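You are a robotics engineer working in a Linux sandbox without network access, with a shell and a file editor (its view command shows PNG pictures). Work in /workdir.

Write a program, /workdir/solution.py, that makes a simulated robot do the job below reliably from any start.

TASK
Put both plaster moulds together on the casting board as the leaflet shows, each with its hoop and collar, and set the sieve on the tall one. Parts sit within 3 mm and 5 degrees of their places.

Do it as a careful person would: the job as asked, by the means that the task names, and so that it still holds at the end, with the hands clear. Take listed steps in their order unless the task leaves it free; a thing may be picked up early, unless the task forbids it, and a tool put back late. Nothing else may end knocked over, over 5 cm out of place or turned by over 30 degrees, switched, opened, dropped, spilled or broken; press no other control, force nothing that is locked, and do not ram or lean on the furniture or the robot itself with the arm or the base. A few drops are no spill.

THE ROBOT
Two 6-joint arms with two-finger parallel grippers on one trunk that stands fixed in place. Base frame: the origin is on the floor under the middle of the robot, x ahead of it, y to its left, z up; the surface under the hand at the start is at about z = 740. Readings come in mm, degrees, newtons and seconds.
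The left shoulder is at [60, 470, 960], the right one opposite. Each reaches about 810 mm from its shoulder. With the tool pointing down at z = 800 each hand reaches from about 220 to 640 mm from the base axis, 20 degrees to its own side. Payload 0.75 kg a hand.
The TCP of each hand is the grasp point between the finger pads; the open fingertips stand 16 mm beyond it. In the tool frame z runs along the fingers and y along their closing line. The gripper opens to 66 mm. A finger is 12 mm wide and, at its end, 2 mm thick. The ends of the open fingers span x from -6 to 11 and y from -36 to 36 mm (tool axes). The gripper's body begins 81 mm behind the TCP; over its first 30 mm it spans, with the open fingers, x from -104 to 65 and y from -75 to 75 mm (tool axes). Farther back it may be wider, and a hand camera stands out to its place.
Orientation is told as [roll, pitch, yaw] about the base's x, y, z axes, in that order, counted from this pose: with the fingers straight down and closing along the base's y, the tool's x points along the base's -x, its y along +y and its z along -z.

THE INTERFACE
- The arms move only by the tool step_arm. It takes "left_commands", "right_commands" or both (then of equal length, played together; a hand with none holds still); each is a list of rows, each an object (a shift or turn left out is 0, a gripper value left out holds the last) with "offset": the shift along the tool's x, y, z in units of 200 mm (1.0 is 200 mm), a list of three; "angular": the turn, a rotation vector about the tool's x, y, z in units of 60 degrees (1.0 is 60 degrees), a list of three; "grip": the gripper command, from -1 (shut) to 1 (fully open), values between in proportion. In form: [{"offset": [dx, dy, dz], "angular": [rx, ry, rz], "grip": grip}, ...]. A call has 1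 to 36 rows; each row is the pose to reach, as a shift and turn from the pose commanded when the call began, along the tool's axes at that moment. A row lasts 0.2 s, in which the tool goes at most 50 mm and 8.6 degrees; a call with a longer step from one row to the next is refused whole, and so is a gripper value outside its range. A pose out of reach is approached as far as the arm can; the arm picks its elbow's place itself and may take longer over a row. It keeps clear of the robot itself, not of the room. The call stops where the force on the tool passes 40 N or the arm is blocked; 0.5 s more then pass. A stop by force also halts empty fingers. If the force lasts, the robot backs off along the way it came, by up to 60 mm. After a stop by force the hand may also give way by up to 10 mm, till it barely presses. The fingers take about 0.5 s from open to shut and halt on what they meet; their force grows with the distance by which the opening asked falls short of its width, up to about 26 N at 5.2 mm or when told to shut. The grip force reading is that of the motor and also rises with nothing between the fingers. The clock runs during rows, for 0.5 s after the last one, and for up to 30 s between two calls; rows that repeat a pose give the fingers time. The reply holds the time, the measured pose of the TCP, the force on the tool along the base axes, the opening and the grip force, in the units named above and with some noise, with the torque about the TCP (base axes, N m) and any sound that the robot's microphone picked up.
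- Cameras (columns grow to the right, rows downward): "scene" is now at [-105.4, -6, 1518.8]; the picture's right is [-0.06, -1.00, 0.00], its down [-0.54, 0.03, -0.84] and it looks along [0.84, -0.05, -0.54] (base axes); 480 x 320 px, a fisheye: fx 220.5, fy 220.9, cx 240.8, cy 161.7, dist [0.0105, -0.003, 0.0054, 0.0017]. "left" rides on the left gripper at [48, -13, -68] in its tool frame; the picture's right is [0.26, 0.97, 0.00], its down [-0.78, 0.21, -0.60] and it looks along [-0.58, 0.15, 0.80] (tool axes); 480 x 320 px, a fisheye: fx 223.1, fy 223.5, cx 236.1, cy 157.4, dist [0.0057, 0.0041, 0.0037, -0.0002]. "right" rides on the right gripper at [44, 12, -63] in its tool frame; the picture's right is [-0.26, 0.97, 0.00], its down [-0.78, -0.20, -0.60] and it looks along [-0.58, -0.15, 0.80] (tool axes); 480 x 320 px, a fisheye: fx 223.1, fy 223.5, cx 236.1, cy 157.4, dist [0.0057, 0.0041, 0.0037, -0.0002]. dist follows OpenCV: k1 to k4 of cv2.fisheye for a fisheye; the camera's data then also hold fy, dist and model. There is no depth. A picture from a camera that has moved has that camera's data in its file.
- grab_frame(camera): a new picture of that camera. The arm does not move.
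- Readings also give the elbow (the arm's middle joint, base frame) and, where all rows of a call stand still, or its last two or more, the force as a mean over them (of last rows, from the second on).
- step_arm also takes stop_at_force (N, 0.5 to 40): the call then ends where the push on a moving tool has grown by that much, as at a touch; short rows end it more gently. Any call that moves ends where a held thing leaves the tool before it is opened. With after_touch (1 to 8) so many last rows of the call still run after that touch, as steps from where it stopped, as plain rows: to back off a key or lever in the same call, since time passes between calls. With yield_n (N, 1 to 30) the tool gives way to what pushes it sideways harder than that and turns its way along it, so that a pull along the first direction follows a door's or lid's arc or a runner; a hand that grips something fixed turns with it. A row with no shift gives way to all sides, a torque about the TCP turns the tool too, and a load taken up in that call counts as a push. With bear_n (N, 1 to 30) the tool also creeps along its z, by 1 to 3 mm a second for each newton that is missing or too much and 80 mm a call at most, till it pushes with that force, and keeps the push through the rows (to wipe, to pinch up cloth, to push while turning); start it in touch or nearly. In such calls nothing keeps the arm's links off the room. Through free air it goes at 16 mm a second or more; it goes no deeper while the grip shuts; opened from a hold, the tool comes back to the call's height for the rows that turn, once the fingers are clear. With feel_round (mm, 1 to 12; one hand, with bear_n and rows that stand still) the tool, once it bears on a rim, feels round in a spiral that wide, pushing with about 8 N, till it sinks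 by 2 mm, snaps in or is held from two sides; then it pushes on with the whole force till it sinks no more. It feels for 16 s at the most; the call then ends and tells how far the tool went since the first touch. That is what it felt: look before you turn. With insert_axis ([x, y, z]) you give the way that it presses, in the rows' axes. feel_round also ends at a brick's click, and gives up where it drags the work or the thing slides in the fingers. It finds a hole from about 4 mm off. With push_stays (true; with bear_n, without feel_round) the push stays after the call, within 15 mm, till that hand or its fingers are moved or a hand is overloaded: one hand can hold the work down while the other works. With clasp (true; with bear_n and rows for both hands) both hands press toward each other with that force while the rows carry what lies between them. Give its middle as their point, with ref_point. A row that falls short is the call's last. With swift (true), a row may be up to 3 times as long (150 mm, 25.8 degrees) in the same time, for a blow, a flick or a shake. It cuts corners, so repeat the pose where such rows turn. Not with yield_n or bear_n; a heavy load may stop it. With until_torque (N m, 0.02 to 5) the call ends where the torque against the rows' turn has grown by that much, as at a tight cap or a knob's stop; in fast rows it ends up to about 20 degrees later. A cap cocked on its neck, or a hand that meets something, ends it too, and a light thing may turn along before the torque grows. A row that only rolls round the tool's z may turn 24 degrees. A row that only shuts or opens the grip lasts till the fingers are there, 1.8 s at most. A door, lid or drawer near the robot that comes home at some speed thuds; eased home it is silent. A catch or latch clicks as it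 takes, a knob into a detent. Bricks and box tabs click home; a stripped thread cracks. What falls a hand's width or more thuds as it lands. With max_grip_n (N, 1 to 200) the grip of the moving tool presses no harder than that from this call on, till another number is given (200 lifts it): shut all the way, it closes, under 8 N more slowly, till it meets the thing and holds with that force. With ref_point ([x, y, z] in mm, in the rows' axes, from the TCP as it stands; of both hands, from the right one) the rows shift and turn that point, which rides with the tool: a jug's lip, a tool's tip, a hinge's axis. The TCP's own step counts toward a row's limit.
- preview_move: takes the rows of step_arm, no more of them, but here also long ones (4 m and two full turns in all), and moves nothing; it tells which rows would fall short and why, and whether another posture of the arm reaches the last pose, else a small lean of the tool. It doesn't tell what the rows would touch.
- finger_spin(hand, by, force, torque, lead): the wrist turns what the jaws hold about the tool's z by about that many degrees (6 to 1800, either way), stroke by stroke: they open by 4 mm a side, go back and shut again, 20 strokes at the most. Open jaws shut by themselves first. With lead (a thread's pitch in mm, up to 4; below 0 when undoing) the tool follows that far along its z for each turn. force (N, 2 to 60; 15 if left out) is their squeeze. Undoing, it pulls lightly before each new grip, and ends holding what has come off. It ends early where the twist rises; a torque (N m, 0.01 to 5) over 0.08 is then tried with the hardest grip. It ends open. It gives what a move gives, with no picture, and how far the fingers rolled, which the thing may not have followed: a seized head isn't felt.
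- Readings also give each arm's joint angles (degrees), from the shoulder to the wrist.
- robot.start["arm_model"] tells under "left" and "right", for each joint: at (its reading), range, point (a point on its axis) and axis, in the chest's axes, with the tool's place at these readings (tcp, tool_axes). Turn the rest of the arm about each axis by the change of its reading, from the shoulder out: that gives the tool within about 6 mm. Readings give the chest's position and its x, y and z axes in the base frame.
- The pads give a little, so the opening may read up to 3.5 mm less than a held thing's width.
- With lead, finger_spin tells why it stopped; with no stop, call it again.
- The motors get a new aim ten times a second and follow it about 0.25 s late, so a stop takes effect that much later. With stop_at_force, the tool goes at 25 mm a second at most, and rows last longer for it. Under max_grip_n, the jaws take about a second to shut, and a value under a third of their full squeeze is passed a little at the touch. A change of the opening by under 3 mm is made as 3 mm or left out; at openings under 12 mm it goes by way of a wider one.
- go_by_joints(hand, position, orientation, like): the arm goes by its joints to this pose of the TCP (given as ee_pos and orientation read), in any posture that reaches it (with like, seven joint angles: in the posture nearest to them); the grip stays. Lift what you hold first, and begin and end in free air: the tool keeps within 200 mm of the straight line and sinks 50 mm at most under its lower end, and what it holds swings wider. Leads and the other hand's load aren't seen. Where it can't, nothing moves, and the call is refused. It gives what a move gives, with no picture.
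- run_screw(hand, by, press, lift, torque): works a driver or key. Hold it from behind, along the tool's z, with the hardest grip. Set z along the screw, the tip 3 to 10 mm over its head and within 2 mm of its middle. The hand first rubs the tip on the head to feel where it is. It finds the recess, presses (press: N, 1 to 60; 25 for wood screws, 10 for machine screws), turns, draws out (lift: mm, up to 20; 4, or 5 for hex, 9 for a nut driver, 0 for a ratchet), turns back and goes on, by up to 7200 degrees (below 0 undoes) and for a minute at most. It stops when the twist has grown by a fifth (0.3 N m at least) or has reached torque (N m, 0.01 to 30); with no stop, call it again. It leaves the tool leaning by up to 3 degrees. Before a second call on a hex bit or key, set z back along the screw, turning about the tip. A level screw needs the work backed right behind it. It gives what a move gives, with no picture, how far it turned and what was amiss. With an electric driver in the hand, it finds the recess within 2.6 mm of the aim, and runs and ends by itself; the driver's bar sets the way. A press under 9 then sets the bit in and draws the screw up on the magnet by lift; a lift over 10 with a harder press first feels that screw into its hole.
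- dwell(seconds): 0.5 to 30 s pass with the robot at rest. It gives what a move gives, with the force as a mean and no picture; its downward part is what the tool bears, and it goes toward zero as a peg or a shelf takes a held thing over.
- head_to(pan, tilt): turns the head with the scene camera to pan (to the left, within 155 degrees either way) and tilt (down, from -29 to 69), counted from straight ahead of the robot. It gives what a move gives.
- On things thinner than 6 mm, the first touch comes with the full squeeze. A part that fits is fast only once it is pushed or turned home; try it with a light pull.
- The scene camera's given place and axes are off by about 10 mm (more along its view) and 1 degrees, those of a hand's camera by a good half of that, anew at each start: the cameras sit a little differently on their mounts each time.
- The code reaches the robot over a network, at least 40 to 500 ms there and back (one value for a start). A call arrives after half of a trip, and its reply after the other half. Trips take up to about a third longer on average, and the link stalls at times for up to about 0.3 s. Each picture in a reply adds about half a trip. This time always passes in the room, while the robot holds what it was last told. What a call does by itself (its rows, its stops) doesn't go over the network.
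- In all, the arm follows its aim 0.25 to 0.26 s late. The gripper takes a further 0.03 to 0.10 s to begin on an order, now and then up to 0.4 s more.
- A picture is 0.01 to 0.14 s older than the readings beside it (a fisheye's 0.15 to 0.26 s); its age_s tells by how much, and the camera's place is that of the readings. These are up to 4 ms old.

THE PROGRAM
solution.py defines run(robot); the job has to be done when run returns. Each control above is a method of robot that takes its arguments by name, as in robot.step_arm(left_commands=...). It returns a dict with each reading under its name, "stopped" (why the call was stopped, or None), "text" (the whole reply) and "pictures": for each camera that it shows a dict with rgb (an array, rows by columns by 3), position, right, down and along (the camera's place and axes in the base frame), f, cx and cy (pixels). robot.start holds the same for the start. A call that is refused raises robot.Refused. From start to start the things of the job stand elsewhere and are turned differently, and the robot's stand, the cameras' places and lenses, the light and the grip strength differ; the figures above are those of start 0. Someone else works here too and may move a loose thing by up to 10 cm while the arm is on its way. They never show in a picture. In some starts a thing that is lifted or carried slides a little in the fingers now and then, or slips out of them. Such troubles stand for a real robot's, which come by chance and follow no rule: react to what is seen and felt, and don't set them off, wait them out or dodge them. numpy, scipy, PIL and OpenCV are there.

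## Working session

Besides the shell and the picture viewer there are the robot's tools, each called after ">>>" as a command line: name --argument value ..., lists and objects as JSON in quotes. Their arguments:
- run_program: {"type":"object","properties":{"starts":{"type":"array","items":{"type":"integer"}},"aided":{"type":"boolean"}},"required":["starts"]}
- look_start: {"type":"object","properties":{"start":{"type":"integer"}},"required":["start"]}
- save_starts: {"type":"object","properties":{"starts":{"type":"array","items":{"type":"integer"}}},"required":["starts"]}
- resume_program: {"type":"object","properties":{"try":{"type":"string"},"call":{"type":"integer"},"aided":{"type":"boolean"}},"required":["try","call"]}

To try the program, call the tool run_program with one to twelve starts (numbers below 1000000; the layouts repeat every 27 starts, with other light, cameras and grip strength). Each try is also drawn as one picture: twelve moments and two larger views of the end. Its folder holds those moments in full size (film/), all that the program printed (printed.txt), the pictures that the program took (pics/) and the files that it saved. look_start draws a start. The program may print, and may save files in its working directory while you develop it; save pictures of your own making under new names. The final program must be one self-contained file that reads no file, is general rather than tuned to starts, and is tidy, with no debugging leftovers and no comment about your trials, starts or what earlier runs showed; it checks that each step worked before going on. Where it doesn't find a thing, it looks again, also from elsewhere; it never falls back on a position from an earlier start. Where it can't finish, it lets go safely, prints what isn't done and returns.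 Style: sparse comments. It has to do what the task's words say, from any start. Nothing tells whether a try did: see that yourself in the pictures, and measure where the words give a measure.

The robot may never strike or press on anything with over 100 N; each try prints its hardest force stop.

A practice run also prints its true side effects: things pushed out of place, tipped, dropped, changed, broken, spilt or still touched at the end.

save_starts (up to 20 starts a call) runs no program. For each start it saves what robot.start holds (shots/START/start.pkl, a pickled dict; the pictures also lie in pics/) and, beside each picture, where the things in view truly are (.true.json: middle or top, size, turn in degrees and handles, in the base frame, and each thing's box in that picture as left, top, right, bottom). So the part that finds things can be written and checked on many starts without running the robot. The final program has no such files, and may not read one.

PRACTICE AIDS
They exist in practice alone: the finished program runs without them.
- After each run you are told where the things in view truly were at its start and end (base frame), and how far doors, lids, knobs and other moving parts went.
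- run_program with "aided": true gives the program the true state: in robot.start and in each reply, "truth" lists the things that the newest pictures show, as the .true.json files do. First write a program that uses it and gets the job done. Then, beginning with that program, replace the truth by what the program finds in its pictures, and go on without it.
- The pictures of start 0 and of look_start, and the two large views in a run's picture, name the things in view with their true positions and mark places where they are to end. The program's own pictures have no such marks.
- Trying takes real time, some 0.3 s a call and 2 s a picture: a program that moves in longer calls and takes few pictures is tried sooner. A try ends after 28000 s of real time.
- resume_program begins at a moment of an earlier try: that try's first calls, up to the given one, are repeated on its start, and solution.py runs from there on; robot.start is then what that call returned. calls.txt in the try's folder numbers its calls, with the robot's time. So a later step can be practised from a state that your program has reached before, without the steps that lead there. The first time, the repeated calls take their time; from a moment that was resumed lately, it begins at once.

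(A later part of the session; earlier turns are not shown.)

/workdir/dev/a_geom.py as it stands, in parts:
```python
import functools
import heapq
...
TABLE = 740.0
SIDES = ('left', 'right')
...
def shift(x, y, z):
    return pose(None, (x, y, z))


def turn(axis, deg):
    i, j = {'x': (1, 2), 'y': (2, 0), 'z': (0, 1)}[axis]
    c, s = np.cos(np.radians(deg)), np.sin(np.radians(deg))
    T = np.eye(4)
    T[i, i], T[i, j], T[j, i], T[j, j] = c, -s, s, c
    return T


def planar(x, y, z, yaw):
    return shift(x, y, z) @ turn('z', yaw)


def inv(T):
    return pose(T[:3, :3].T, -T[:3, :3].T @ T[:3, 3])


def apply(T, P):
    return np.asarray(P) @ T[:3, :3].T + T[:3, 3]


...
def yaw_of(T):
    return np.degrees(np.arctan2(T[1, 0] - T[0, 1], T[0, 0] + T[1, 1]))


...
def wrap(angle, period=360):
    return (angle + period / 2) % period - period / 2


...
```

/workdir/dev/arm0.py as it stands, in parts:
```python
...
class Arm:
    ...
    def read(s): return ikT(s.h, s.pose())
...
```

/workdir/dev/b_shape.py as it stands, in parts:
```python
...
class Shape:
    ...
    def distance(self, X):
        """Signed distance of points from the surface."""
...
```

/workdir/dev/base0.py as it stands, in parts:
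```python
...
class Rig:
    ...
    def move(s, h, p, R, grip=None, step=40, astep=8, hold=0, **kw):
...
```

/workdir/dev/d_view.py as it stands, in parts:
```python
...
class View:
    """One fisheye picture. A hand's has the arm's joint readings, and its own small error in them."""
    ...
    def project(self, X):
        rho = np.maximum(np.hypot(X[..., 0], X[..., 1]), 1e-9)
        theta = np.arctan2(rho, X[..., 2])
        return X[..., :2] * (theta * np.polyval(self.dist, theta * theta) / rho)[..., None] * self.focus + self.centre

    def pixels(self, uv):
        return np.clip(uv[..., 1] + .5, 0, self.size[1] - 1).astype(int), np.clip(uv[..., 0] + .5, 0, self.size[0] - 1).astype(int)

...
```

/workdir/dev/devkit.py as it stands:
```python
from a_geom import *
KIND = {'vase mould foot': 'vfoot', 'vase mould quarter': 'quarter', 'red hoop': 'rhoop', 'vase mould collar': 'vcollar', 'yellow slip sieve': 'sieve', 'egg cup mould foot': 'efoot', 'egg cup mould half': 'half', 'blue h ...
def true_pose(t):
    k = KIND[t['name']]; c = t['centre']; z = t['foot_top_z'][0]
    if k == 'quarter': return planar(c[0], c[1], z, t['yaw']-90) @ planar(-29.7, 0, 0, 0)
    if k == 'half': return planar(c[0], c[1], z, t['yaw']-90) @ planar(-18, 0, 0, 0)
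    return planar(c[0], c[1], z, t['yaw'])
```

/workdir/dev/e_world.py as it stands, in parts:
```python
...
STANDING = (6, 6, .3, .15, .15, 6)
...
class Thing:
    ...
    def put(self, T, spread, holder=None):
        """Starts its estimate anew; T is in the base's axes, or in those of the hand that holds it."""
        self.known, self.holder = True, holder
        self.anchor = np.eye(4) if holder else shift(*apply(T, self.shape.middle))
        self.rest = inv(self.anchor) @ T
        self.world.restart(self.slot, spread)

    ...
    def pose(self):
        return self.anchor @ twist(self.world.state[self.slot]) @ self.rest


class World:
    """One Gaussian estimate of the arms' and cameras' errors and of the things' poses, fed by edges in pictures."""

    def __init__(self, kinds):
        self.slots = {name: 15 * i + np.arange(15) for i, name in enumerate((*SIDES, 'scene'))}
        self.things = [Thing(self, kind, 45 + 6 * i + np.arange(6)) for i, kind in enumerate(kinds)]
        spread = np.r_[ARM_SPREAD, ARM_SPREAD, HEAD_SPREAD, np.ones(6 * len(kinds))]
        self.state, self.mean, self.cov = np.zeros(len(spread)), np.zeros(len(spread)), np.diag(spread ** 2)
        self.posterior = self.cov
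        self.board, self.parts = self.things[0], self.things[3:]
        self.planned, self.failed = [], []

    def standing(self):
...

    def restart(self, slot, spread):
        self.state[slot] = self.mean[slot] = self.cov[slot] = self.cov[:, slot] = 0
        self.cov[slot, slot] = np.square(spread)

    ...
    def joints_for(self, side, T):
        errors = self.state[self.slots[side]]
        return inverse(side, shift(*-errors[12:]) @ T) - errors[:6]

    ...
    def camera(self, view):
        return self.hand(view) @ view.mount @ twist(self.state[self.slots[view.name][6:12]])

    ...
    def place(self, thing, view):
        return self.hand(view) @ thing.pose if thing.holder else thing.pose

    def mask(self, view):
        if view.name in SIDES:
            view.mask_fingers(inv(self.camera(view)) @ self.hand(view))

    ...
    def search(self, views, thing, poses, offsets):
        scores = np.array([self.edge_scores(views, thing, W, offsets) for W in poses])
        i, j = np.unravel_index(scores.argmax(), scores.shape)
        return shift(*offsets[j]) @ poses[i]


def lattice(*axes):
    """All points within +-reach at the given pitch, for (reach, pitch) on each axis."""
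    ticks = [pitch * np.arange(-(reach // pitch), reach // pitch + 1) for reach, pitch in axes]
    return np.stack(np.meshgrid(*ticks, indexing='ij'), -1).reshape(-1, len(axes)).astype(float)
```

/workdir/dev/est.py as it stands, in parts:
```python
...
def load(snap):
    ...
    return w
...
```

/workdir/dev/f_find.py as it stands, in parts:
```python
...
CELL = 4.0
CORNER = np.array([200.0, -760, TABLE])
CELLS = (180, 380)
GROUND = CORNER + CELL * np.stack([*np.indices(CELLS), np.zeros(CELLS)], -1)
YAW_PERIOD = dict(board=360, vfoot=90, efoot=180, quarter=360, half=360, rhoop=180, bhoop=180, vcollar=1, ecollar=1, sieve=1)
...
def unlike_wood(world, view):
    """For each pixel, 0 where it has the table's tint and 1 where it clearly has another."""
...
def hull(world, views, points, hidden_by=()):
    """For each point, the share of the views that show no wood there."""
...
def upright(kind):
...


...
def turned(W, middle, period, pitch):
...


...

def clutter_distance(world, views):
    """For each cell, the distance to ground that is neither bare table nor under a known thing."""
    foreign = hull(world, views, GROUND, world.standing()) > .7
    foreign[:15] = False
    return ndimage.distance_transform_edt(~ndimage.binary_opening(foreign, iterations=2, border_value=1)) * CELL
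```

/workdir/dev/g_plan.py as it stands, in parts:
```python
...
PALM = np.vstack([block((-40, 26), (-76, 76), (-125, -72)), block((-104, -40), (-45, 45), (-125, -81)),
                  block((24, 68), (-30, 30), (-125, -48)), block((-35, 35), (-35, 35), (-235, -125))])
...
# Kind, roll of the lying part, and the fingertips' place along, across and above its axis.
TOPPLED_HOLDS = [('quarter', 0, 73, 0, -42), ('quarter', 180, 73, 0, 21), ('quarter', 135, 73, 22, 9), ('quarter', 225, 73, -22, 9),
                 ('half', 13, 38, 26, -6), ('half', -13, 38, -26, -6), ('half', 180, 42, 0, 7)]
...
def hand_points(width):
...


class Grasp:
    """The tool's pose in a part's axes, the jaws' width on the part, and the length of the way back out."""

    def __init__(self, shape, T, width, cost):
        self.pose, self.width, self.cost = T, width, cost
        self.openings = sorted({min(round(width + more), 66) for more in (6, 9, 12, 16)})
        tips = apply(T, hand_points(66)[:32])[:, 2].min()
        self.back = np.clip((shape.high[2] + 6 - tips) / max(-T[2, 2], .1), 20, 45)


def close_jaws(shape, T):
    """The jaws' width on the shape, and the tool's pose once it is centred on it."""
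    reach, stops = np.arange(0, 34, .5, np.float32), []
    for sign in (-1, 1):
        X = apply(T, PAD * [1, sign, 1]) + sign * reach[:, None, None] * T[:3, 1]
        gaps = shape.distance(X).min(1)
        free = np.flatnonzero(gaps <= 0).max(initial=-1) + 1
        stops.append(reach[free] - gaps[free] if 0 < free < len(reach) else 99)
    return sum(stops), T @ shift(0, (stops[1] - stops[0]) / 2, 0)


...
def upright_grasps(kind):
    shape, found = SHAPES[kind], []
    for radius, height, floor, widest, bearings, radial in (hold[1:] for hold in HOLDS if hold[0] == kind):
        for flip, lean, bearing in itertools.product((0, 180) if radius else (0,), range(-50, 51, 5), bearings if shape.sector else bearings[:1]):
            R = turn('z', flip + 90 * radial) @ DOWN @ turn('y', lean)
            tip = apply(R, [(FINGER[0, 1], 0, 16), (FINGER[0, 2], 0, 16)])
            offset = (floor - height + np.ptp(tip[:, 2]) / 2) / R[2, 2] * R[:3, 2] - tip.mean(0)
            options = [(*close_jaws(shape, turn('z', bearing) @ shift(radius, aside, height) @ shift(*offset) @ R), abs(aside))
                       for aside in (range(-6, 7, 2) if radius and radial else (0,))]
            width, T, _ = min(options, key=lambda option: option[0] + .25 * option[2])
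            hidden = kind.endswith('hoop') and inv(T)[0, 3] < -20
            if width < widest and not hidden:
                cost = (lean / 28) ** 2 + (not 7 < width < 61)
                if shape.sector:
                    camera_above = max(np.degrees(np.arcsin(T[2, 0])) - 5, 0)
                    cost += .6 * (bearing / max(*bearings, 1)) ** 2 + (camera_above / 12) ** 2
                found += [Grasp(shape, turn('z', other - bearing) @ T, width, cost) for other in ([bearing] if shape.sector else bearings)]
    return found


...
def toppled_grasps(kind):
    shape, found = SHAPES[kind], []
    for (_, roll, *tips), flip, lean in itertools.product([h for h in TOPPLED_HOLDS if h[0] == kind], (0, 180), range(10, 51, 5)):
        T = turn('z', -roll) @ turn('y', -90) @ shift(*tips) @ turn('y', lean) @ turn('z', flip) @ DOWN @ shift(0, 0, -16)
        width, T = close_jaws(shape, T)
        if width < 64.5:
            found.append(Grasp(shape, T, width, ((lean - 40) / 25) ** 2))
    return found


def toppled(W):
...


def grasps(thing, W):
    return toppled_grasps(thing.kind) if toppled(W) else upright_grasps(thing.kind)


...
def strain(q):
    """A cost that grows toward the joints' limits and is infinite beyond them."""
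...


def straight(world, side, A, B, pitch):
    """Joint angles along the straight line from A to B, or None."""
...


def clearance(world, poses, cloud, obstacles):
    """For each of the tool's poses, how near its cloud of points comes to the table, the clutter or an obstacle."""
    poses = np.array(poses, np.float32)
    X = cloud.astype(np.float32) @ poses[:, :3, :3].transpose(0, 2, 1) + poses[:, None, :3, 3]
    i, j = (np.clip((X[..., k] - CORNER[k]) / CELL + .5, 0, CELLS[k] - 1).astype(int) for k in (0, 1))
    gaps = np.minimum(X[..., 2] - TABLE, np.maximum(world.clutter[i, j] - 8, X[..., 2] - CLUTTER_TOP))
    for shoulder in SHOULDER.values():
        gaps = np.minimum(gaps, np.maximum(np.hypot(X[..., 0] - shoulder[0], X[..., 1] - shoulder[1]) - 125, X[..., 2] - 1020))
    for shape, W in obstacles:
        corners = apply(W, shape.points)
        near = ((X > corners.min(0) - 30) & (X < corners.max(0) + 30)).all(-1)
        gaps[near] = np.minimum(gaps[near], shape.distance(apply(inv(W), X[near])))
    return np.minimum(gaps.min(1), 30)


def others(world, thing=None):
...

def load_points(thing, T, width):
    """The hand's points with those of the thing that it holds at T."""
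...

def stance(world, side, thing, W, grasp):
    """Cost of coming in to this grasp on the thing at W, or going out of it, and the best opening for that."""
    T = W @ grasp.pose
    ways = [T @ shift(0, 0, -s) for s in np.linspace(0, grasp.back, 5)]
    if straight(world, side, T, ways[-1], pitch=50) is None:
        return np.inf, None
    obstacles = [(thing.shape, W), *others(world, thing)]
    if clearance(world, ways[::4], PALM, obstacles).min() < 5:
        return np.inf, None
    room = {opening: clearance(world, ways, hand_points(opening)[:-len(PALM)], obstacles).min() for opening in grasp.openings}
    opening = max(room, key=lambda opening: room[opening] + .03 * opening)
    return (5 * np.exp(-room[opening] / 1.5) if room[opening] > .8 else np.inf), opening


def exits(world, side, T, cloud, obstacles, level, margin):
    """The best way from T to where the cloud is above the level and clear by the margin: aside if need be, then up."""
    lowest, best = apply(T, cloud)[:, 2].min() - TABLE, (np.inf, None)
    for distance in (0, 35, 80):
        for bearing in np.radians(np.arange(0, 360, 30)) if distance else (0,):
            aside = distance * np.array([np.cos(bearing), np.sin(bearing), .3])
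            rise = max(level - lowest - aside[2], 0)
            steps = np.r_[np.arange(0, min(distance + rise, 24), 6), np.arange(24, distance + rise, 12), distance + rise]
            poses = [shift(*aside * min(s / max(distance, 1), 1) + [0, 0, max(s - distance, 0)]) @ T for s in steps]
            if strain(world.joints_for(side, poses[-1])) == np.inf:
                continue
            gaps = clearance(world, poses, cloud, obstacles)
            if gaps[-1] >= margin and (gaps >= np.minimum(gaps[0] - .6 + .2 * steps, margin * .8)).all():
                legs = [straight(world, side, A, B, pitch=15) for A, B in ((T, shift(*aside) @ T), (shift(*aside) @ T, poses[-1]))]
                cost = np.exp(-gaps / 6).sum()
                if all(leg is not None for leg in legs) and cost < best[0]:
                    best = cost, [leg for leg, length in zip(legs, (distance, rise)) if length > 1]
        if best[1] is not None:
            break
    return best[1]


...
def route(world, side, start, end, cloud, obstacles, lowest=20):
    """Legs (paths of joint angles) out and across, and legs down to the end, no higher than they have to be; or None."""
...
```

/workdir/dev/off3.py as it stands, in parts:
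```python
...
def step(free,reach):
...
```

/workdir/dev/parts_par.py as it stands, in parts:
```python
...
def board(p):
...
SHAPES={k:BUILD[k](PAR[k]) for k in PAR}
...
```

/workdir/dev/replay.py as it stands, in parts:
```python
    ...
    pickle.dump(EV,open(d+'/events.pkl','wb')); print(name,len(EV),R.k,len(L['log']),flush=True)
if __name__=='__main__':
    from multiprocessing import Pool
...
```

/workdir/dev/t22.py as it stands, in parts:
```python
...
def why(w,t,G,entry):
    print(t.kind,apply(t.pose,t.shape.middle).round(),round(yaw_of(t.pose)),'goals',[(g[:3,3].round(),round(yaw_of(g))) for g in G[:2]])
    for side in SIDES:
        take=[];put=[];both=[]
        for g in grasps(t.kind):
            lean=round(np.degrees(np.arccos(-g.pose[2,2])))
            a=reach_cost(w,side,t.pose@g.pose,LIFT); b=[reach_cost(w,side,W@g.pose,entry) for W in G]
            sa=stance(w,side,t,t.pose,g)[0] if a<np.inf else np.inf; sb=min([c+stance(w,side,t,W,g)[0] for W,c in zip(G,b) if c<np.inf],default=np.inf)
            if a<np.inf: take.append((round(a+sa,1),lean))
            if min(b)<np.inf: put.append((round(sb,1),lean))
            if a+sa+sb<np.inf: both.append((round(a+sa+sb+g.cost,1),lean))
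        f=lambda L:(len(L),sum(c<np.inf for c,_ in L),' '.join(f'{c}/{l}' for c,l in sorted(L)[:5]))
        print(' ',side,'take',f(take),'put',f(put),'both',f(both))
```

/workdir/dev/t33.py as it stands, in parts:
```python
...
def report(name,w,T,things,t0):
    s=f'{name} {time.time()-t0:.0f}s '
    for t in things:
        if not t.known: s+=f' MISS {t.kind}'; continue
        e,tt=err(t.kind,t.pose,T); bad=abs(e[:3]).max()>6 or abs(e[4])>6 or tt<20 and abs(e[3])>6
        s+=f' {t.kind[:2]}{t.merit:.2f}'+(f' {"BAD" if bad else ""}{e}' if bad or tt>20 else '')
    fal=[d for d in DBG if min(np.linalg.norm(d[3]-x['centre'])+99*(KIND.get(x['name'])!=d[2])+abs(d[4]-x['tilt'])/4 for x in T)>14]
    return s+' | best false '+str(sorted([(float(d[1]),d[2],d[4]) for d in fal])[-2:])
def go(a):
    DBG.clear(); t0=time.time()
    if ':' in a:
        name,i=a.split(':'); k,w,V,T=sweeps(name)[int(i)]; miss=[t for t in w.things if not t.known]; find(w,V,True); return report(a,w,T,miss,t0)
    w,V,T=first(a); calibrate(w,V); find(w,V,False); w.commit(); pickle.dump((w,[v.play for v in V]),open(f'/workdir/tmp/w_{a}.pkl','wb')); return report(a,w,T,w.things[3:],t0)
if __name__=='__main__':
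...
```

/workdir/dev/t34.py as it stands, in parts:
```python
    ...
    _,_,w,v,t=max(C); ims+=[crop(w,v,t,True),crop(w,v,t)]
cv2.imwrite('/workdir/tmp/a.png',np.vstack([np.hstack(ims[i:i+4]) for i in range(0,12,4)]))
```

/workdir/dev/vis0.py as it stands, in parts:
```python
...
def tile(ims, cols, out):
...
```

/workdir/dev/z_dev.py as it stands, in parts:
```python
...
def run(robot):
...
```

```bash
cd /workdir/dev; sed -i "s/('quarter', 0, 73, 0, -42)/('quarter', 0, 73, 0, -40)/" g_plan.py; cat > h_moves.py <<'EOF'
from g_plan import *


# ------------------------------------------------------------------- moves

LIFT = 16
AWKWARD = 4.5


class Move:
    """One arm's taking a thing, which first rises by lift, to a goal with one grasp."""

    def __init__(self, side, thing, grasp, lift, goal, cost):
        self.side, self.thing, self.grasp, self.lift, self.goal, self.cost = side, thing, grasp, lift, goal, cost


def reach_cost(world, side, T, rise):
    """The strain at the tool's poses and above them, with more near where an attempt has failed."""
    cost = np.maximum(*(strain(world.joints_for(side, shift(0, 0, z) @ T)) for z in (0, rise)))
    for U in (U for failed, U in world.failed if failed == side):
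        cost = cost + 3 * np.exp(-np.linalg.norm((T - U) * [2, 2, 2, .04], axis=(-2, -1)))
    return cost


def takings(world, thing, W, rise):
    """Costs, sides and grasps for holding the thing at W, the cheapest first, whether or not there is room."""
    holds, found = grasps(thing, W), []
    for side in SIDES if holds else ():
        costs = reach_cost(world, side, W @ [grasp.pose for grasp in holds], rise)
        found += [(cost + grasp.cost, side, grasp) for cost, grasp in zip(costs, holds) if cost < np.inf]
    return sorted(found, key=lambda taking: taking[0])


def best_takings(world, thing, W, rise, count):
    checked = ((cost + stance(world, side, thing, W, grasp)[0], side, grasp) for cost, side, grasp in takings(world, thing, W, rise))
    return list(itertools.islice((taking for taking in checked if taking[0] < np.inf), count))


def plan_move(world, thing, start, lift, goals, entry, options=None):
    """The cheapest move from start to one of the goals, which the thing enters from above; or None."""
    options = takings(world, thing, start, lift) if options is None else options
    room = functools.cache(lambda side, k, grasp: stance(world, side, thing, [*goals, start][k], grasp)[0])
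    queue, tries = [], 0
    for i, (cost, side, grasp) in enumerate(options):
        ends = np.array(goals) @ grasp.pose
        swing = abs(world.joints_for(side, ends) - world.joints_for(side, start @ grasp.pose))[:, 3:].sum(1)
        costs = cost + 1.5 * reach_cost(world, side, ends, entry + 5) + swing / 200
        queue += [(costs[k], False, i, k) for k in np.flatnonzero(costs < np.inf)]
    heapq.heapify(queue)
    while queue and tries < 12:
        cost, checked, i, k = heapq.heappop(queue)
        _, side, grasp = options[i]
        if not checked:
            cost += 0 if thing.holder else room(side, -1, grasp)
            if cost < np.inf and room(side, k, grasp) < np.inf:
                heapq.heappush(queue, (cost + room(side, k, grasp), True, i, k))
            continue
        tries += 1
        ends = shift(0, 0, lift) @ start @ grasp.pose, shift(0, 0, entry) @ goals[k] @ grasp.pose
        if route(world, side, *ends, load_points(thing, inv(grasp.pose), grasp.width), others(world, thing)):
            return Move(side, thing, grasp, lift, goals[k], cost)
    return None


def free_spots(world, thing):
    """Upright poses for the thing on bare table among where things have stood: a row of 12 headings for each spot."""
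    radius = np.linalg.norm((thing.shape.points - thing.shape.middle)[:, :2], axis=1).max()
    spots = GROUND[::7, ::7][world.clutter[::7, ::7] > radius + 70]
    spots = spots[[cv2.pointPolygonTest(world.field, tuple(p[:2]), True) > radius / 2 for p in spots]]
    for shape, W in others(world, thing):
        spots = spots[shape.distance(apply(inv(W), spots + [0, 0, 10])) > radius + 25]
    return np.reshape([shift(*p) @ turned(upright(thing.kind), (0, 0, 0), 360, 30) for p in spots], (-1, 12, 4, 4))


def ease(world, options, poses):
    """For each of a thing's poses, the cost of the cheapest of the options there."""
    costs = (cost + reach_cost(world, side, poses @ grasp.pose, LIFT) for cost, side, grasp in options)
    return functools.reduce(np.minimum, costs, np.full(poses.shape[:-2], np.inf))


def plan_detour(world, thing, start, lift, goals, entry, options=None, later=()):
    """A move to a spot on the table from which either arm can take the thing to a goal, also once the later things stand.
    Failing that, a move to any spot, at an infinite cost; or None."""
    spots, period, found = free_spots(world, thing), max(YAW_PERIOD[thing.kind] // 30, 1), []
    there = ease(world, options or best_takings(world, thing, start, lift, 30), spots)
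    with world.foreseeing(later):
        onward = ease(world, best_takings(world, thing, goals[0], entry, 20), spots)
    onward = np.tile(onward.reshape(-1, 12 // period, period).min(1), 12 // period)
    costs = there + np.minimum(onward, 30) + np.linalg.norm(spots[..., :3, 3] - goals[0][:3, 3], axis=-1) / 300
    for k in [k for k in np.argsort(costs.min(1)) if costs[k].min() < np.inf][:14]:
        spot = spots[k, costs[k].argmin()]
        first = plan_move(world, thing, start, lift, [spot], LIFT, options)
        if first:
            with world.foreseeing(later):
                second = plan_move(world, thing, spot, LIFT, goals, entry)
            first.cost = max(first.cost, second.cost if second else np.inf) + 1.2
            found.append(first)
            if sum(move.cost < np.inf for move in found) == 3 or first.cost < AWKWARD:
                break
    return min(found, key=lambda move: move.cost, default=None)


# ------------------------------------------------------------ the assembly

class Place:
    """Where one part goes: on the axis of its supports, so high above the table and so turned on the board."""

    def __init__(self, label, kind, supports, height, yaw, entry, aside=0):
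        self.label, self.kind, self.supports, self.height = label, kind, supports, height
        self.yaw, self.entry, self.aside = yaw, entry, aside
        self.thing = None

    def ready(self):
        return not self.thing and all(place.thing for place in self.supports)

    def goals(self, world):
        """The poses, all equally right, in which the part may end."""
        under = [p.thing.pose if p.thing else p.goals(world)[0] for p in self.supports] or [world.board.pose]
        x, y, _ = np.mean([apply(W, [0, self.aside, TABLE + self.height - W[2, 3]]) for W in under], 0)
        yaw = yaw_of(world.board.pose)
        if SHAPES[self.kind].sector:
            yaw += wrap(yaw_of(under[0]) - yaw, 90)
        return [planar(x, y, TABLE + self.height, yaw + self.yaw + more) for more in range(0, 360, max(YAW_PERIOD[self.kind], 15))]


def leaflet():
    """The places, step by step."""
    vase = Place('vase foot', 'vfoot', [], 16, 0, 15, aside=70)
    egg = Place('egg cup foot', 'efoot', [], 16, 90, 15, aside=-80)
    halves = [Place('egg cup half', 'half', [egg], 32, yaw, 14) for yaw in (0, 180)]
    quarters = [Place('vase quarter', 'quarter', [vase], 32, yaw, 14) for yaw in (0, 270, 180, 90)]
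    hoops = [Place('blue hoop', 'bhoop', halves, 62, 90, 37), Place('red hoop', 'rhoop', quarters, 90, 90, 49)]
    collars = [Place('egg cup collar', 'ecollar', halves, 86, 0, 13), Place('vase collar', 'vcollar', quarters, 126, 0, 13)]
    return [[vase, egg], halves + quarters, hoops, collars, [Place('sieve', 'sieve', collars[1:], 150, 0, 13)]]


def lift_for(thing, place):
    return max(place.entry, LIFT) if thing.pose[2, 3] > TABLE + 20 else LIFT


def plan_filling(world, place, spare):
    """The next move toward filling the place with one of the spare things, and whether it ends there."""
    goals, standing = place.goals(world), [t for t in spare if not toppled(t.pose)]
    moves = filter(None, (plan_move(world, t, t.pose, lift_for(t, place), goals, place.entry) for t in standing))
    direct = min(moves, key=lambda move: move.cost, default=None)
    if direct and direct.cost < AWKWARD:
        return direct, True
    for thing in [direct.thing] if direct else spare:
        detour = plan_detour(world, thing, thing.pose, lift_for(thing, place), goals, place.entry)
        if detour and (detour.cost < (direct.cost if direct else np.inf) or toppled(thing.pose)):
            return detour, False
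    return direct, True


def plan_staging(world, places, thing):
    """A move to a better spot for a part that the moulds would hem in by the time its turn comes; or None."""
    k = max(k for k, place in enumerate(places) if place.kind == thing.kind)
    later = [(SHAPES[place.kind], place.goals(world)[0]) for place in places[:k]]

    def cost():
        return min((taking[0] for taking in best_takings(world, thing, thing.pose, LIFT, 8)), default=np.inf)
    with world.foreseeing(later):
        then = cost()
    if then > max(cost() + 1, 3.5):
        detour = plan_detour(world, thing, thing.pose, LIFT, places[k].goals(world), places[k].entry, later=later)
        if detour and detour.cost < then + 3:
            return detour
    return None
EOF
python3 - <<'EOF'
s=open('e_world.py').read()
s=s.replace('''    def restart(self, slot, spread):''','''    @contextlib.contextmanager
    def foreseeing(self, obstacles):
        self.planned = list(obstacles)
        yield
        self.planned = []

    def restart(self, slot, spread):''')
open('e_world.py','w').write(s)
s=open('a_geom.py').read()
s=s.replace("import functools","import contextlib\nimport functools")
open('a_geom.py','w').write(s)
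EOF
cat > t21.py <<'EOF'
from h_moves import *
from devkit import *
import pickle,json,sys,time
from multiprocessing import Pool
np.set_printoptions(suppress=True,linewidth=200,precision=1)
def world_of(n):
    s=pickle.load(open(f'../shots/{n}/start.pkl','rb')); TT={}
    for c in ('scene','left','right'):
        for t in json.load(open(f'../shots/{n}/pics/000_{c}.true.json'))['things']:
            if t['name'] in KIND: TT[tuple(t['centre'])]=t
    truth=[(KIND[t['name']],true_pose(t)) for t in TT.values()]
    w=World(['board','fingers','fingers']+[k for k,_ in truth]); v=View('scene',s['pictures']['scene']); b=w.board
    W=w.search([v],b,[planar(500,0,TABLE,0)],lattice((130,4),(160,4),(0,1)))
    b.put(planar(round((W[0,3]-25)/50)*50+25,round(W[1,3]/50)*50,TABLE,0),STANDING)
    for t,(k,T) in zip(w.parts,truth): t.put(T,STANDING)
    bx,by=b.pose[:2,3]; X,Y=GROUND[...,0]-bx,GROUND[...,1]-by
    w.clutter=ndimage.distance_transform_edt(~((X>205)&(abs(Y)<215)|(Y>690)|(Y<-660)))*CELL
    w.field=cv2.convexHull(np.vstack([apply(t.pose,t.shape.points)[:,:2] for t in w.standing()]).astype(np.float32))
    return w
DEBUG=1
def desc(w,m):
    T=m.goal@m.grasp.pose; return f'{m.side[0]}{np.degrees(np.arccos(-T[2,2])):.0f}{"c" if m.thing.kind=="quarter" and m.grasp.width>50 else ""}/{m.cost:.1f}'+(lambda a:f'!{a:.0f}' if a<27 else '')(min(w.joints_for(m.side,shift(0,0,19)@U)[2] for U in (T,m.thing.pose@m.grasp.pose)))
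def job(n):
    w=world_of(n); t0=time.time(); s=f'{n:2d} {w.board.pose[:2,3]} {len(w.parts)} '; places=[p for st in leaflet() for p in st]
    for t in w.parts:
        m=plan_staging(w,places,t)
        if m: s+=f' STAGE {t.kind[:2]}:{desc(w,m)}'; t.put(m.goal,STANDING)
    for p in places:
        if not p.ready(): s+=' SKIP'; continue
        cand=[t for t in w.parts if t.kind==p.kind and all(t is not q.thing for q in places)]
        if not cand: s+=' none'; continue
        s+=' '+p.kind[:2]+':'
        for _ in range(3):
            m,final=plan_filling(w,p,cand)
            if not m: s+='FAIL'; DEBUG and __import__('t22').why(w,cand[0],p.goals(w),p.entry); cand[0].put(p.goals(w)[0],STANDING); p.thing=cand[0]; break
            s+=desc(w,m) if final else f'[via {desc(w,m)}]'; m.thing.put(m.goal,STANDING)
            if final: p.thing=m.thing; break
    return s+f' {time.time()-t0:.0f}s'
if __name__=='__main__':
    for s in Pool(2).imap(job,[int(a) for a in sys.argv[1:]]): print(s,flush=True)
EOF
sed -i 's/for g in grasps(t.kind)/for g in grasps(t,t.pose)/; s/a=reach_cost(w,side,t.pose@g.pose,LIFT); b=\[reach_cost(w,side,W@g.pose,entry) for W in G\]/a=float(reach_cost(w,side,t.pose@g.pose,LIFT)); b=reach_cost(w,side,np.array(G)@g.pose,entry)/' t22.py
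export OMP_NUM_THREADS=1 OPENBLAS_NUM_THREADS=1; time python3 t21.py 1 7 12 14 26 5
```

```text
 1 [525.  50.] 13  STAGE qu:l35c/9.8 vf:l10/4.4 ef:r20/6.1 ha:r20/3.3 ha:r20/2.9 qu:l20/1.8 qu:l15/1.5 qu:l5/1.5 qu:l20/1.3 bh:[via r20/5.8]r20/2.8 rh:l10/2.8 ec:r25/2.6 vc:l10/1.4 si:[via r5/3.0]l15/1.8 51s
 7 [475.   0.] 13  vf:l10/4.2 ef:r10/3.5 ha:r10/1.0 ha:r5/1.0 qu:l20/1.6 qu:l15/2.1 qu:l10/1.2 qu:[via r50/7.6]l5/0.9 bh:r0/3.0 rh:l5/1.8 ec:r15/1.6 vc:l5/1.0 si:[via r10/3.3]l15/1.7 48s
12 [475. 100.] 13  STAGE ec:l20/4.3 vf:l5/3.5 ef:r25/5.4 ha:l15/2.4 ha:r20/2.8 qu:l5/1.4 qu:l5/1.2 qu:l0/0.5 qu:l0/1.8 bh:r15/4.3 rh:l10/2.8 ec:l20/2.1 vc:l5/0.6 si:[via r5/2.9]l5/1.2 66s
14 [525.  50.] 13  vf:l15/4.6 ef:r25/5.9 ha:r25/2.6 ha:r20/2.4 qu:l20/1.6 qu:l15/1.9 qu:l10/1.0 qu:l10/1.0 bh:r25/4.7 rh:[via l15/5.7]l10/1.6 ec:r25/2.6 vc:l10/1.2 si:[via r5/6.7]l40/5.5 113s
26 [525. -50.] 13  vf:l30/5.8 ef:FAIL ha:r10/1.8 ha:r0/1.7 qu:l40/3.6 qu:r35/4.1 qu:l25/3.4 qu:l25/3.1 bh:[via r15/5.9]r10/1.9 rh:[via l0/4.0]l25/2.8 ec:r10/1.3 vc:l25/2.6 si:r35/4.2 60s
efoot [ 742. -290.  756.] -116 goals [(array([ 525., -130.,  756.]), 90), (array([ 525., -130.,  756.]), -90)]
  left take (0, 0, '') put (0, 0, '') both (0, 0, '')
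  right take (10, 0, 'inf/35 inf/40 inf/40 inf/40 inf/45') put (270, np.int64(242), '1.5/15 1.5/15 1.5/20 1.5/20 1.6/10') both (0, 0, '')
 5 [575.   0.] 13  vf:l25/6.0 ef:r30/6.4 ha:r25/2.9 ha:r20/2.8 qu:l40/4.2 qu:l30/3.8 qu:l30/2.6 qu:l25/3.2 bh:[via r15/5.5]r30/3.6 rh:l30/4.8 ec:r25/2.8 vc:l25/2.9 si:[via r10/4.8]l30/3.6 57s
real	3m41.222s
user	6m33.613s
sys	0m0.327s
```

```bash
cd /workdir/dev; export OMP_NUM_THREADS=1 OPENBLAS_NUM_THREADS=1; cat > t36.py <<'EOF'
from t21 import *
import cProfile,pstats
cProfile.run('print(job(int(sys.argv[1])))','/tmp/p.out'); pstats.Stats('/tmp/p.out').sort_stats('cumtime').print_stats(22)
EOF
(python3 t36.py 12 | cut -c1-150 | grep -v '^$' > ../tmp/p.txt) &
cat > t37.py <<'EOF'
from t21 import *
for n in sys.argv[1:]:
    w=world_of(int(n)); places=[p for st in leaflet() for p in st]; print(n,w.board.pose[:2,3])
    for thing in w.parts:
        k = max(k for k, place in enumerate(places) if place.kind == thing.kind)
        later = [(SHAPES[place.kind], place.goals(w)[0]) for place in places[:k]]
        def cost(): 
            c,s,g=min(best_takings(w, thing, thing.pose, LIFT, 8),key=lambda t:t[0],default=(np.inf,'-',None)); return f'{c:.1f}{s[0]}'+(f'{np.degrees(np.arccos(-g.pose[2,2])):.0f}w{g.width:.0f}' if g else '')
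        with w.foreseeing(later): then=cost()
        print('  ',thing.kind,apply(thing.pose,thing.shape.middle)[:2].round(),round(yaw_of(thing.pose)),cost(),then)
EOF
python3 t37.py 1 7 14; wait; cat ../tmp/p.txt
```

```text
1 [525.  50.]
   vfoot [605. 331.] -13 1.9l10w44 1.9l10w44
   quarter [406. 126.] -122 0.1l0w27 0.1l0w27
   quarter [468. 569.] 70 0.1l0w27 0.1l0w27
   quarter [421. 286.] -59 0.1l0w27 0.1l0w27
   quarter [636.  97.] 144 5.2l35w62 inf-
   rhoop [625. 530.] 60 1.2l5w11 1.2l5w11
   vcollar [414. 430.] 66 0.3l5w26 0.3l5w26
   sieve [ 523. -384.] 118 0.5r0w58 0.5r0w58
   efoot [ 449. -216.] 45 1.4r0w28 1.4r0w28
   half [ 428. -396.] 119 0.1r5w15 0.1r5w15
   half [ 338. -163.] -168 0.1r0w15 0.1r0w15
   bhoop [ 681. -356.] -78 3.1r20w4 3.1r20w4
   ecollar [357.  40.] -154 0.5l5w57 0.5l5w57
7 [475.   0.]
   vfoot [548. 275.] -105 1.8l5w44 1.8l5w44
   quarter [288. 212.] -24 0.2l5w28 0.2l5w28
   quarter [310. 325.] 165 0.3l5w28 0.3l5w28
   quarter [390. 480.] -61 0.2l5w28 0.2l5w28
   quarter [590.  45.] -26 5.1l35w62 5.5r50w28
   rhoop [574. 493.] 84 1.1l0w11 1.1l0w11
   vcollar [393. 197.] -5 0.2l0w26 0.2l0w26
   sieve [ 301. -323.] -123 0.7r10w58 0.7r10w58
   efoot [ 516. -261.] -125 1.5r0w28 1.5r0w28
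   half [351. -21.] 15 0.3r5w15 0.3r5w15
   half [ 316. -115.] -80 0.1r0w15 0.1r0w15
   bhoop [ 498. -527.] -41 1.2r0w11 1.2r0w11
   ecollar [ 320. -200.] -19 0.4r5w57 0.4r5w57
14 [525.  50.]
   vfoot [640. 331.] 8 2.3l15w44 2.3l15w44
   quarter [474. 520.] 95 0.1l0w27 0.1l0w27
   quarter [462. 445.] -129 0.1l0w27 0.1l0w27
   quarter [420.  29.] 0 0.4l10w27 0.4l10w27
   quarter [459. 177.] 116 0.1l0w27 0.6l5w28
   rhoop [690. 535.] 5 3.1l20w4 3.1l20w4
   vcollar [428. 307.] -51 0.2l0w26 0.2l0w26
   sieve [ 413. -321.] 56 0.5r5w58 0.5r5w58
   efoot [ 654. -184.] -95 3.4r30w28 3.4r30w28
   half [413. -83.] -48 0.2r5w15 0.2r5w15
   half [ 554. -340.] -162 0.1r0w15 0.1r0w15
   bhoop [ 678. -415.] -167 2.9r15w4 2.9r15w4
   ecollar [ 520. -196.] 15 0.5r5w57 0.5r5w57
12 [475. 100.] 13  STAGE ec:l20/4.3 vf:l5/3.5 ef:r25/5.4 ha:l15/2.4 ha:r20/2.8 qu:l5/1.4 qu:l5/1.2 qu:l0/0.5 qu:l0/1.8 bh:r15/4.3 rh:l10/2.8 ec:l20/2.
Wed Dec 30 18:52:32 2026    /tmp/p.out
         28061832 function calls (28056778 primitive calls) in 78.648 seconds
   Ordered by: cumulative time
   List reduced from 380 to 22 due to restriction <22>
   ncalls  tottime  percall  cumtime  percall filename:lineno(function)
        1    0.000    0.000   78.648   78.648 {built-in method builtins.exec}
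        1    0.000    0.000   78.648   78.648 <string>:1(<module>)
        1    0.001    0.001   78.648   78.648 /workdir/dev/t21.py:23(job)
       31    0.171    0.006   67.805    2.187 /workdir/dev/h_moves.py:39(plan_move)
       14    0.000    0.000   66.651    4.761 /workdir/dev/h_moves.py:141(plan_filling)
    26738   13.821    0.001   64.545    0.002 /workdir/dev/g_plan.py:120(clearance)
     6858    0.234    0.000   62.832    0.009 /workdir/dev/g_plan.py:145(stance)
     6321    0.038    0.000   58.071    0.009 /workdir/dev/h_moves.py:42(<lambda>)
26108/21176    0.007    0.000   39.980    0.002 {built-in method builtins.min}
       35    0.005    0.000   39.970    1.142 /workdir/dev/h_moves.py:144(<genexpr>)
        3    0.003    0.001   29.488    9.829 /workdir/dev/h_moves.py:81(plan_detour)
   393991    9.630    0.000   24.259    0.000 /workdir/dev/b_shape.py:79(distance)
  1375991   22.277    0.000   22.277    0.000 {method 'reduce' of 'numpy.ufunc' objects}
       13    0.000    0.000   11.792    0.907 /workdir/dev/h_moves.py:155(plan_staging)
       32    0.001    0.000   10.433    0.326 /workdir/dev/h_moves.py:34(best_takings)
   421450    0.180    0.000   10.044    0.000 {method 'all' of 'numpy.ndarray' objects}
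       26    0.001    0.000    8.969    0.345 /workdir/dev/h_moves.py:160(cost)
  1239963    6.745    0.000    6.871    0.000 /workdir/dev/b_shape.py:11(meet)
       30    0.002    0.000    6.528    0.218 /workdir/dev/g_plan.py:190(route)
   451583    0.175    0.000    6.526    0.000 {method 'min' of 'numpy.ndarray' objects}
   401734    0.150    0.000    6.361    0.000 {method 'max' of 'numpy.ndarray' objects}
```

```bash
cd /workdir/dev; export OMP_NUM_THREADS=1 OPENBLAS_NUM_THREADS=1; ls ../tmp/w_*; cat sw.py; cat > t38.py <<'EOF'
from t33 import *
ims=[]
for a in sys.argv[1:]:
    w,V,T=first(a); w,plays=pickle.load(open(f'/workdir/tmp/w_{a}.pkl','rb'))
    for v,p in zip(V,plays): v.play=p; w.mask(v)
    total,count=np.zeros((2,*CELLS),np.float32)
    for view in V:
        back, clear = inv(w.camera(view)), view.clear.astype(np.uint8)
        for thing in w.standing(): cv2.fillConvexPoly(clear, cv2.convexHull(view.project(apply(back @ thing.pose, thing.shape.points)).astype(np.int32)), 0)
        at = view.pixels(view.project(apply(back, GROUND).astype(np.float32))); total += unlike_wood(w, view)[at] * clear[at]; count += clear[at]
    im=np.stack([np.clip(count*30,0,255)*0,np.clip((count-total)*40,0,255),np.clip(total/(count+.1)*255,0,255)],-1).astype(np.uint8); im[total/(count+.1)>.7,0]=255
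    im=cv2.resize(im,None,fx=2,fy=2,interpolation=0)[::-1,::-1].copy(); cv2.putText(im,a,(3,18),0,.6,(255,255,255),1); ims.append(im)
cv2.imwrite('/workdir/tmp/a.png',np.vstack([np.hstack(ims[i:i+2]) for i in range(0,len(ims),2)]))
EOF
python3 t38.py 023_start42 023_start34 023_start37 023_start46
```

```text
../tmp/w_020_start23.pkl
../tmp/w_023_start30.pkl
../tmp/w_023_start33.pkl
../tmp/w_023_start34.pkl
../tmp/w_023_start37.pkl
../tmp/w_023_start38.pkl
../tmp/w_023_start42.pkl
../tmp/w_023_start46.pkl
../tmp/w_023_start49.pkl
"""Sweeps of logged runs: views + the world before/after."""
from est import *
def sweeps(name):
    L=pickle.load(open(f'/workdir/runs/{name}/log.pkl','rb')); EV=pickle.load(open(f'/workdir/runs/{name}/events.pkl','rb')); st=L['start']; log=L['log']
    mount={s:inv(read_pose(st,s))@camera_pose(st['pictures'][s]) for s in SIDES}; out=[]
    for e in EV:
        if e[0]=='world':
            ks=[k for k in range(e[1]) if log[k][0]=='grab_frame'][-17:]; w=load(e[2]); V=[]
            for k in ks:
                n=log[k][1]['camera']; p=log[k][2]['pictures'][n]; V.append(View(n,p,mount[n],66) if n in SIDES else View(n,p)); w.mask(V[-1])
            T={tuple(t['centre']):t for k in ks for t in log[k][2].get('truth') or []}
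            out.append((e[1],w,V,list(T.values())))
    return out
```

View /workdir/tmp/a.png

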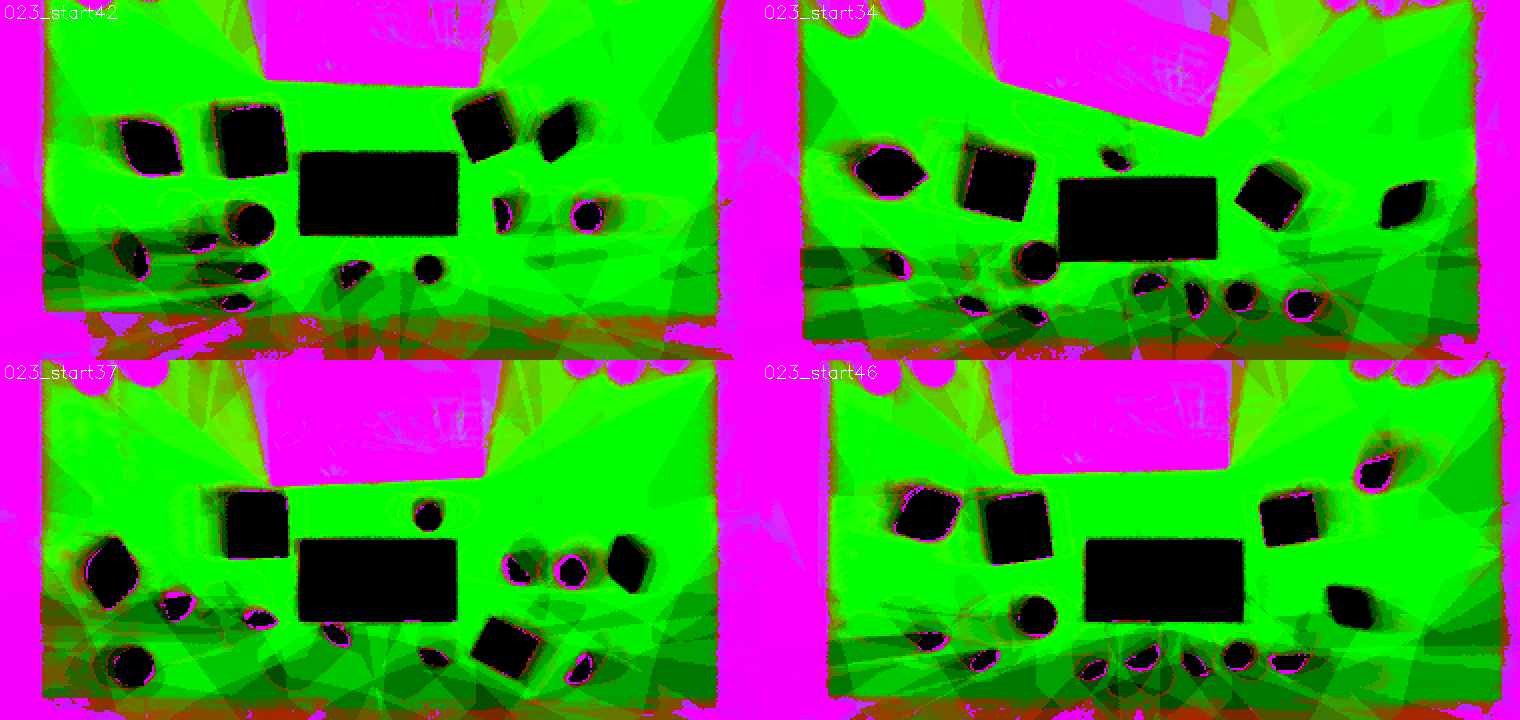

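```bash
cd /workdir/dev; export OMP_NUM_THREADS=1 OPENBLAS_NUM_THREADS=1
python3 - <<'EOF'
s=open('f_find.py').read()
a=s.index("def clutter_distance")
s=s[:a]+'''def map_ground(world, views):
    """Sets each cell's distance from foreign things, and from the end of the bare table round the job's things."""
    share = hull(world, views, GROUND, world.standing())
    foreign, doubtful = (ndimage.binary_opening(share > limit, iterations=2, border_value=1) for limit in (.7, .35))
    world.clutter = ndimage.distance_transform_edt(~(foreign & (GROUND[..., 0] > 350))) * CELL
    if world.bare is None:
        field = np.ones(CELLS, np.uint8)
        cells = np.vstack([apply(t.pose, t.shape.points) - CORNER for t in world.standing()])[:, 1::-1] / CELL
        cv2.fillConvexPoly(field, cv2.convexHull(cells.astype(np.int32)), 0)
        world.bare = ndimage.distance_transform_edt(~doubtful & (ndimage.distance_transform_edt(field) * CELL < 90)) * CELL
'''
open('f_find.py','w').write(s)
s=open('e_world.py').read()
s=s.replace("        self.planned, self.failed = [], []\n","        self.clutter, self.bare, self.planned, self.failed = None, None, [], []\n")
open('e_world.py','w').write(s)
s=open('h_moves.py').read()
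s=s.replace('''    spots = GROUND[::7, ::7][world.clutter[::7, ::7] > radius + 70]
    spots = spots[[cv2.pointPolygonTest(world.field, tuple(p[:2]), True) > radius / 2 for p in spots]]
''','''    spots = GROUND[::7, ::7][((world.clutter > radius + 70) & (world.bare > radius + 25))[::7, ::7]]
''').replace("max(cost() + 1, 3.5)","max(cost() + .2, 3.5)")
open('h_moves.py','w').write(s)
s=open('g_plan.py').read()
a=s.index("class Grasp:"); b=s.index("def close_jaws")
s=s[:a]+'''def tightness(room):
    return 5 * np.exp(-room / 1.5) if room > .8 else np.inf


class Grasp:
    """The tool's pose in a part's axes, the jaws' width on the part, the way back out, and the room on that way
    between the part and the fingers at some openings."""

    def __init__(self, shape, T, width, cost):
        self.pose, self.width = T, width
        tips = apply(T, hand_points(66)[:32])[:, 2].min()
        self.back = np.clip((shape.high[2] + 6 - tips) / max(-T[2, 2], .1), 20, 45)
        self.way = np.array([shift(0, 0, -s) for s in np.linspace(0, self.back, 5)])
        self.room = {opening: min(shape.distance(apply(T @ U, hand_points(opening))).min() for U in self.way)
                     for opening in {min(round(width + more), 66) for more in (6, 9, 12, 16)}}
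        self.cost = cost + tightness(max(self.room.values()))

    def turned(self, angle):
        other = copy.copy(self)
        other.pose = turn('z', angle) @ self.pose
        return other


'''+s[b:]
s=s.replace('''                found += [Grasp(shape, turn('z', other - bearing) @ T, width, cost) for other in ([bearing] if shape.sector else bearings)]
''','''                grasp = Grasp(shape, T, width, cost)
                found += [grasp] if shape.sector else [grasp.turned(other - bearing) for other in bearings]
''')
s=s.replace('''    for shape, W in obstacles:
        corners = apply(W, shape.points)
        near = ((X > corners.min(0) - 30) & (X < corners.max(0) + 30)).all(-1)
        gaps[near] = np.minimum(gaps[near], shape.distance(apply(inv(W), X[near])))
''','''    for shape, W in obstacles:
        middle, half = apply(W, shape.middle), abs(W[:3, :3]) @ (shape.high - shape.middle) + 30
        near = (X[..., 2] < middle[2] + half[2]) & (abs(X[..., 0] - middle[0]) < half[0]) & (abs(X[..., 1] - middle[1]) < half[1])
        if near.any():
            gaps[near] = np.minimum(gaps[near], shape.distance(apply(inv(W), X[near])))
''')
a=s.index("def stance"); b=s.index("def exits")
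s=s[:a]+'''def stance(world, side, thing, W, grasp):
    """What the surroundings add to the cost of coming in to this grasp on the thing at W, and the best opening for that."""
    way, obstacles = W @ grasp.pose @ grasp.way, others(world, thing)
    if straight(world, side, way[0], way[-1], 50) is None or clearance(world, way[::4], PALM, obstacles).min() < 5:
        return np.inf, max(grasp.room, key=grasp.room.get)
    room = {opening: min(own, clearance(world, way, hand_points(opening)[:-len(PALM)], obstacles).min())
            for opening, own in grasp.room.items()}
    opening = max(room, key=lambda opening: room[opening] + .03 * opening)
    return tightness(room[opening]) - tightness(max(grasp.room.values())), opening


'''+s[b:]
s=s.replace("        if width < 64.5:\n","        if width < 64.5:\n")
s=s.replace('''def grasps(thing, W):
    return toppled_grasps(thing.kind) if toppled(W) else upright_grasps(thing.kind)
''','''def grasps(thing, W):
    return [grasp for grasp in (toppled_grasps if toppled(W) else upright_grasps)(thing.kind) if grasp.cost < np.inf]
''')
open('g_plan.py','w').write(s)
s=open('a_geom.py').read()
s=s.replace("import functools","import copy\nimport functools")
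open('a_geom.py','w').write(s)
s=open('t21.py').read()
s=s.replace('''    w.field=cv2.convexHull(np.vstack([apply(t.pose,t.shape.points)[:,:2] for t in w.standing()]).astype(np.float32))
''','''    field = np.ones(CELLS, np.uint8)
    cells = np.vstack([apply(t.pose, t.shape.points) - CORNER for t in w.standing()])[:, 1::-1] / CELL
    cv2.fillConvexPoly(field, cv2.convexHull(cells.astype(np.int32)), 0)
    w.bare = ndimage.distance_transform_edt((X>-235)&(w.clutter>0) & (ndimage.distance_transform_edt(field) * CELL < 90)) * CELL
''').replace("(X>205)&(abs(Y)<215)","(X>215)&(abs(Y)<215)")
open('t21.py','w').write(s)
EOF
cat > t39.py <<'EOF'
from g_plan import *
import time
t=time.time()
for k in 'vfoot efoot quarter half rhoop bhoop vcollar ecollar sieve'.split():
  for G in (upright_grasps(k),toppled_grasps(k)):
    if G: print(k,len(G),sum(g.cost<np.inf for g in G),'min cost %.1f'%min(g.cost for g in G),'rooms',np.percentile([max(g.room.values()) for g in G],[0,25,50,100]).round(1),round(time.time()-t,1))
EOF
python3 t39.py; time python3 t21.py 1 7 12 14 26 5
```

```text
vfoot 420 420 min cost 1.6 rooms [1.8 1.8 1.8 1.8] 0.1
efoot 294 294 min cost 1.3 rooms [2. 2. 2. 2.] 0.2
quarter 324 324 min cost 0.1 rooms [1.5 5.5 6.6 7.9] 2.6
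quarter 72 72 min cost 0.0 rooms [1.5 1.6 4.6 7.6] 2.6
half 300 300 min cost 0.0 rooms [1.2 4.5 5.8 7.7] 5.4
half 42 42 min cost 0.1 rooms [1.  4.6 5.4 6.3] 5.4
rhoop 752 752 min cost 0.1 rooms [1.8 6.6 7.3 8. ] 6.1
bhoop 680 680 min cost 0.0 rooms [2.3 5.6 6.7 8. ] 6.7
vcollar 816 816 min cost 0.1 rooms [0.9 2.6 4.7 6.2] 6.9
ecollar 504 504 min cost 0.2 rooms [4.5 4.5 4.5 4.5] 7.0
sieve 504 504 min cost 0.4 rooms [3.8 3.8 3.8 3.8] 7.0
 1 [525.  50.] 13  STAGE qu:l35c/8.0 vf:l10/2.8 ef:r20/4.8 ha:r20/3.3 ha:r25/2.6 qu:l20/1.7 qu:l15/1.4 qu:l5/1.4 qu:l20/1.2 bh:[via r20/5.8]r20/2.7 rh:l10/2.8 ec:r25/2.4 vc:l15/1.3 si:[via r5/2.9]l15/1.4 16s
 7 [475.   0.] 13  STAGE qu:l35c/7.1 vf:l10/2.6 ef:r10/2.2 ha:r10/0.9 ha:r5/1.0 qu:l20/1.6 qu:l15/2.1 qu:l10/1.1 qu:l5/0.9 bh:r0/3.0 rh:l5/1.8 ec:r15/1.4 vc:l5/1.0 si:r40/4.2 13s
12 [475. 100.] 13  STAGE ec:l20/3.8 vf:l5/1.9 ef:r25/4.1 ha:l15/2.3 ha:r20/2.6 qu:l5/1.3 qu:l0/1.1 qu:l0/0.5 qu:l0/1.8 bh:r15/4.3 rh:l10/2.8 ec:l20/1.9 vc:l5/0.5 si:[via r5/2.5]l5/0.8 6s
14 [525.  50.] 13  vf:l15/3.0 ef:r25/4.5 ha:r25/2.6 ha:r25/2.2 qu:l20/1.6 qu:l15/1.9 qu:l10/0.9 qu:l10/1.0 bh:r25/4.7 rh:[via l15/5.7]l5/1.6 ec:r25/2.4 vc:l10/1.2 si:[via r10/2.7]l15/1.5 13s
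26 [525. -50.] 13  vf:l30/4.3 ef:FAIL ha:r20/1.7 ha:r5/1.0 qu:l40/3.6 qu:r35/4.1 qu:l25/3.3 qu:l25/3.1 bh:[via r15/5.7]r10/1.9 rh:[via l0/3.9]l25/2.7 ec:r10/1.1 vc:l25/2.4 si:r35/3.8 15s
efoot [ 742. -290.  756.] -116 goals [(array([ 525., -130.,  756.]), 90), (array([ 525., -130.,  756.]), -90)]
  left take (0, 0, '') put (0, 0, '') both (0, 0, '')
  right take (10, np.int64(2), '2.1/45 2.4/50 inf/35 inf/40 inf/40') put (270, np.int64(242), '0.2/15 0.2/15 0.2/15 0.2/15 0.2/20') both (1, np.int64(1), '7.8/50')
 5 [575.   0.] 13  vf:l25/4.4 ef:r30/5.1 ha:r25/2.8 ha:r25/2.5 qu:l40/4.2 qu:l30/3.8 qu:l30/2.5 qu:l25/3.1 bh:[via r15/5.4]r30/3.5 rh:l30/4.8 ec:r25/2.5 vc:l30/2.7 si:[via r10/4.3]l30/3.1 12s
real	0m41.620s
user	1m15.251s
sys	0m0.328s
```

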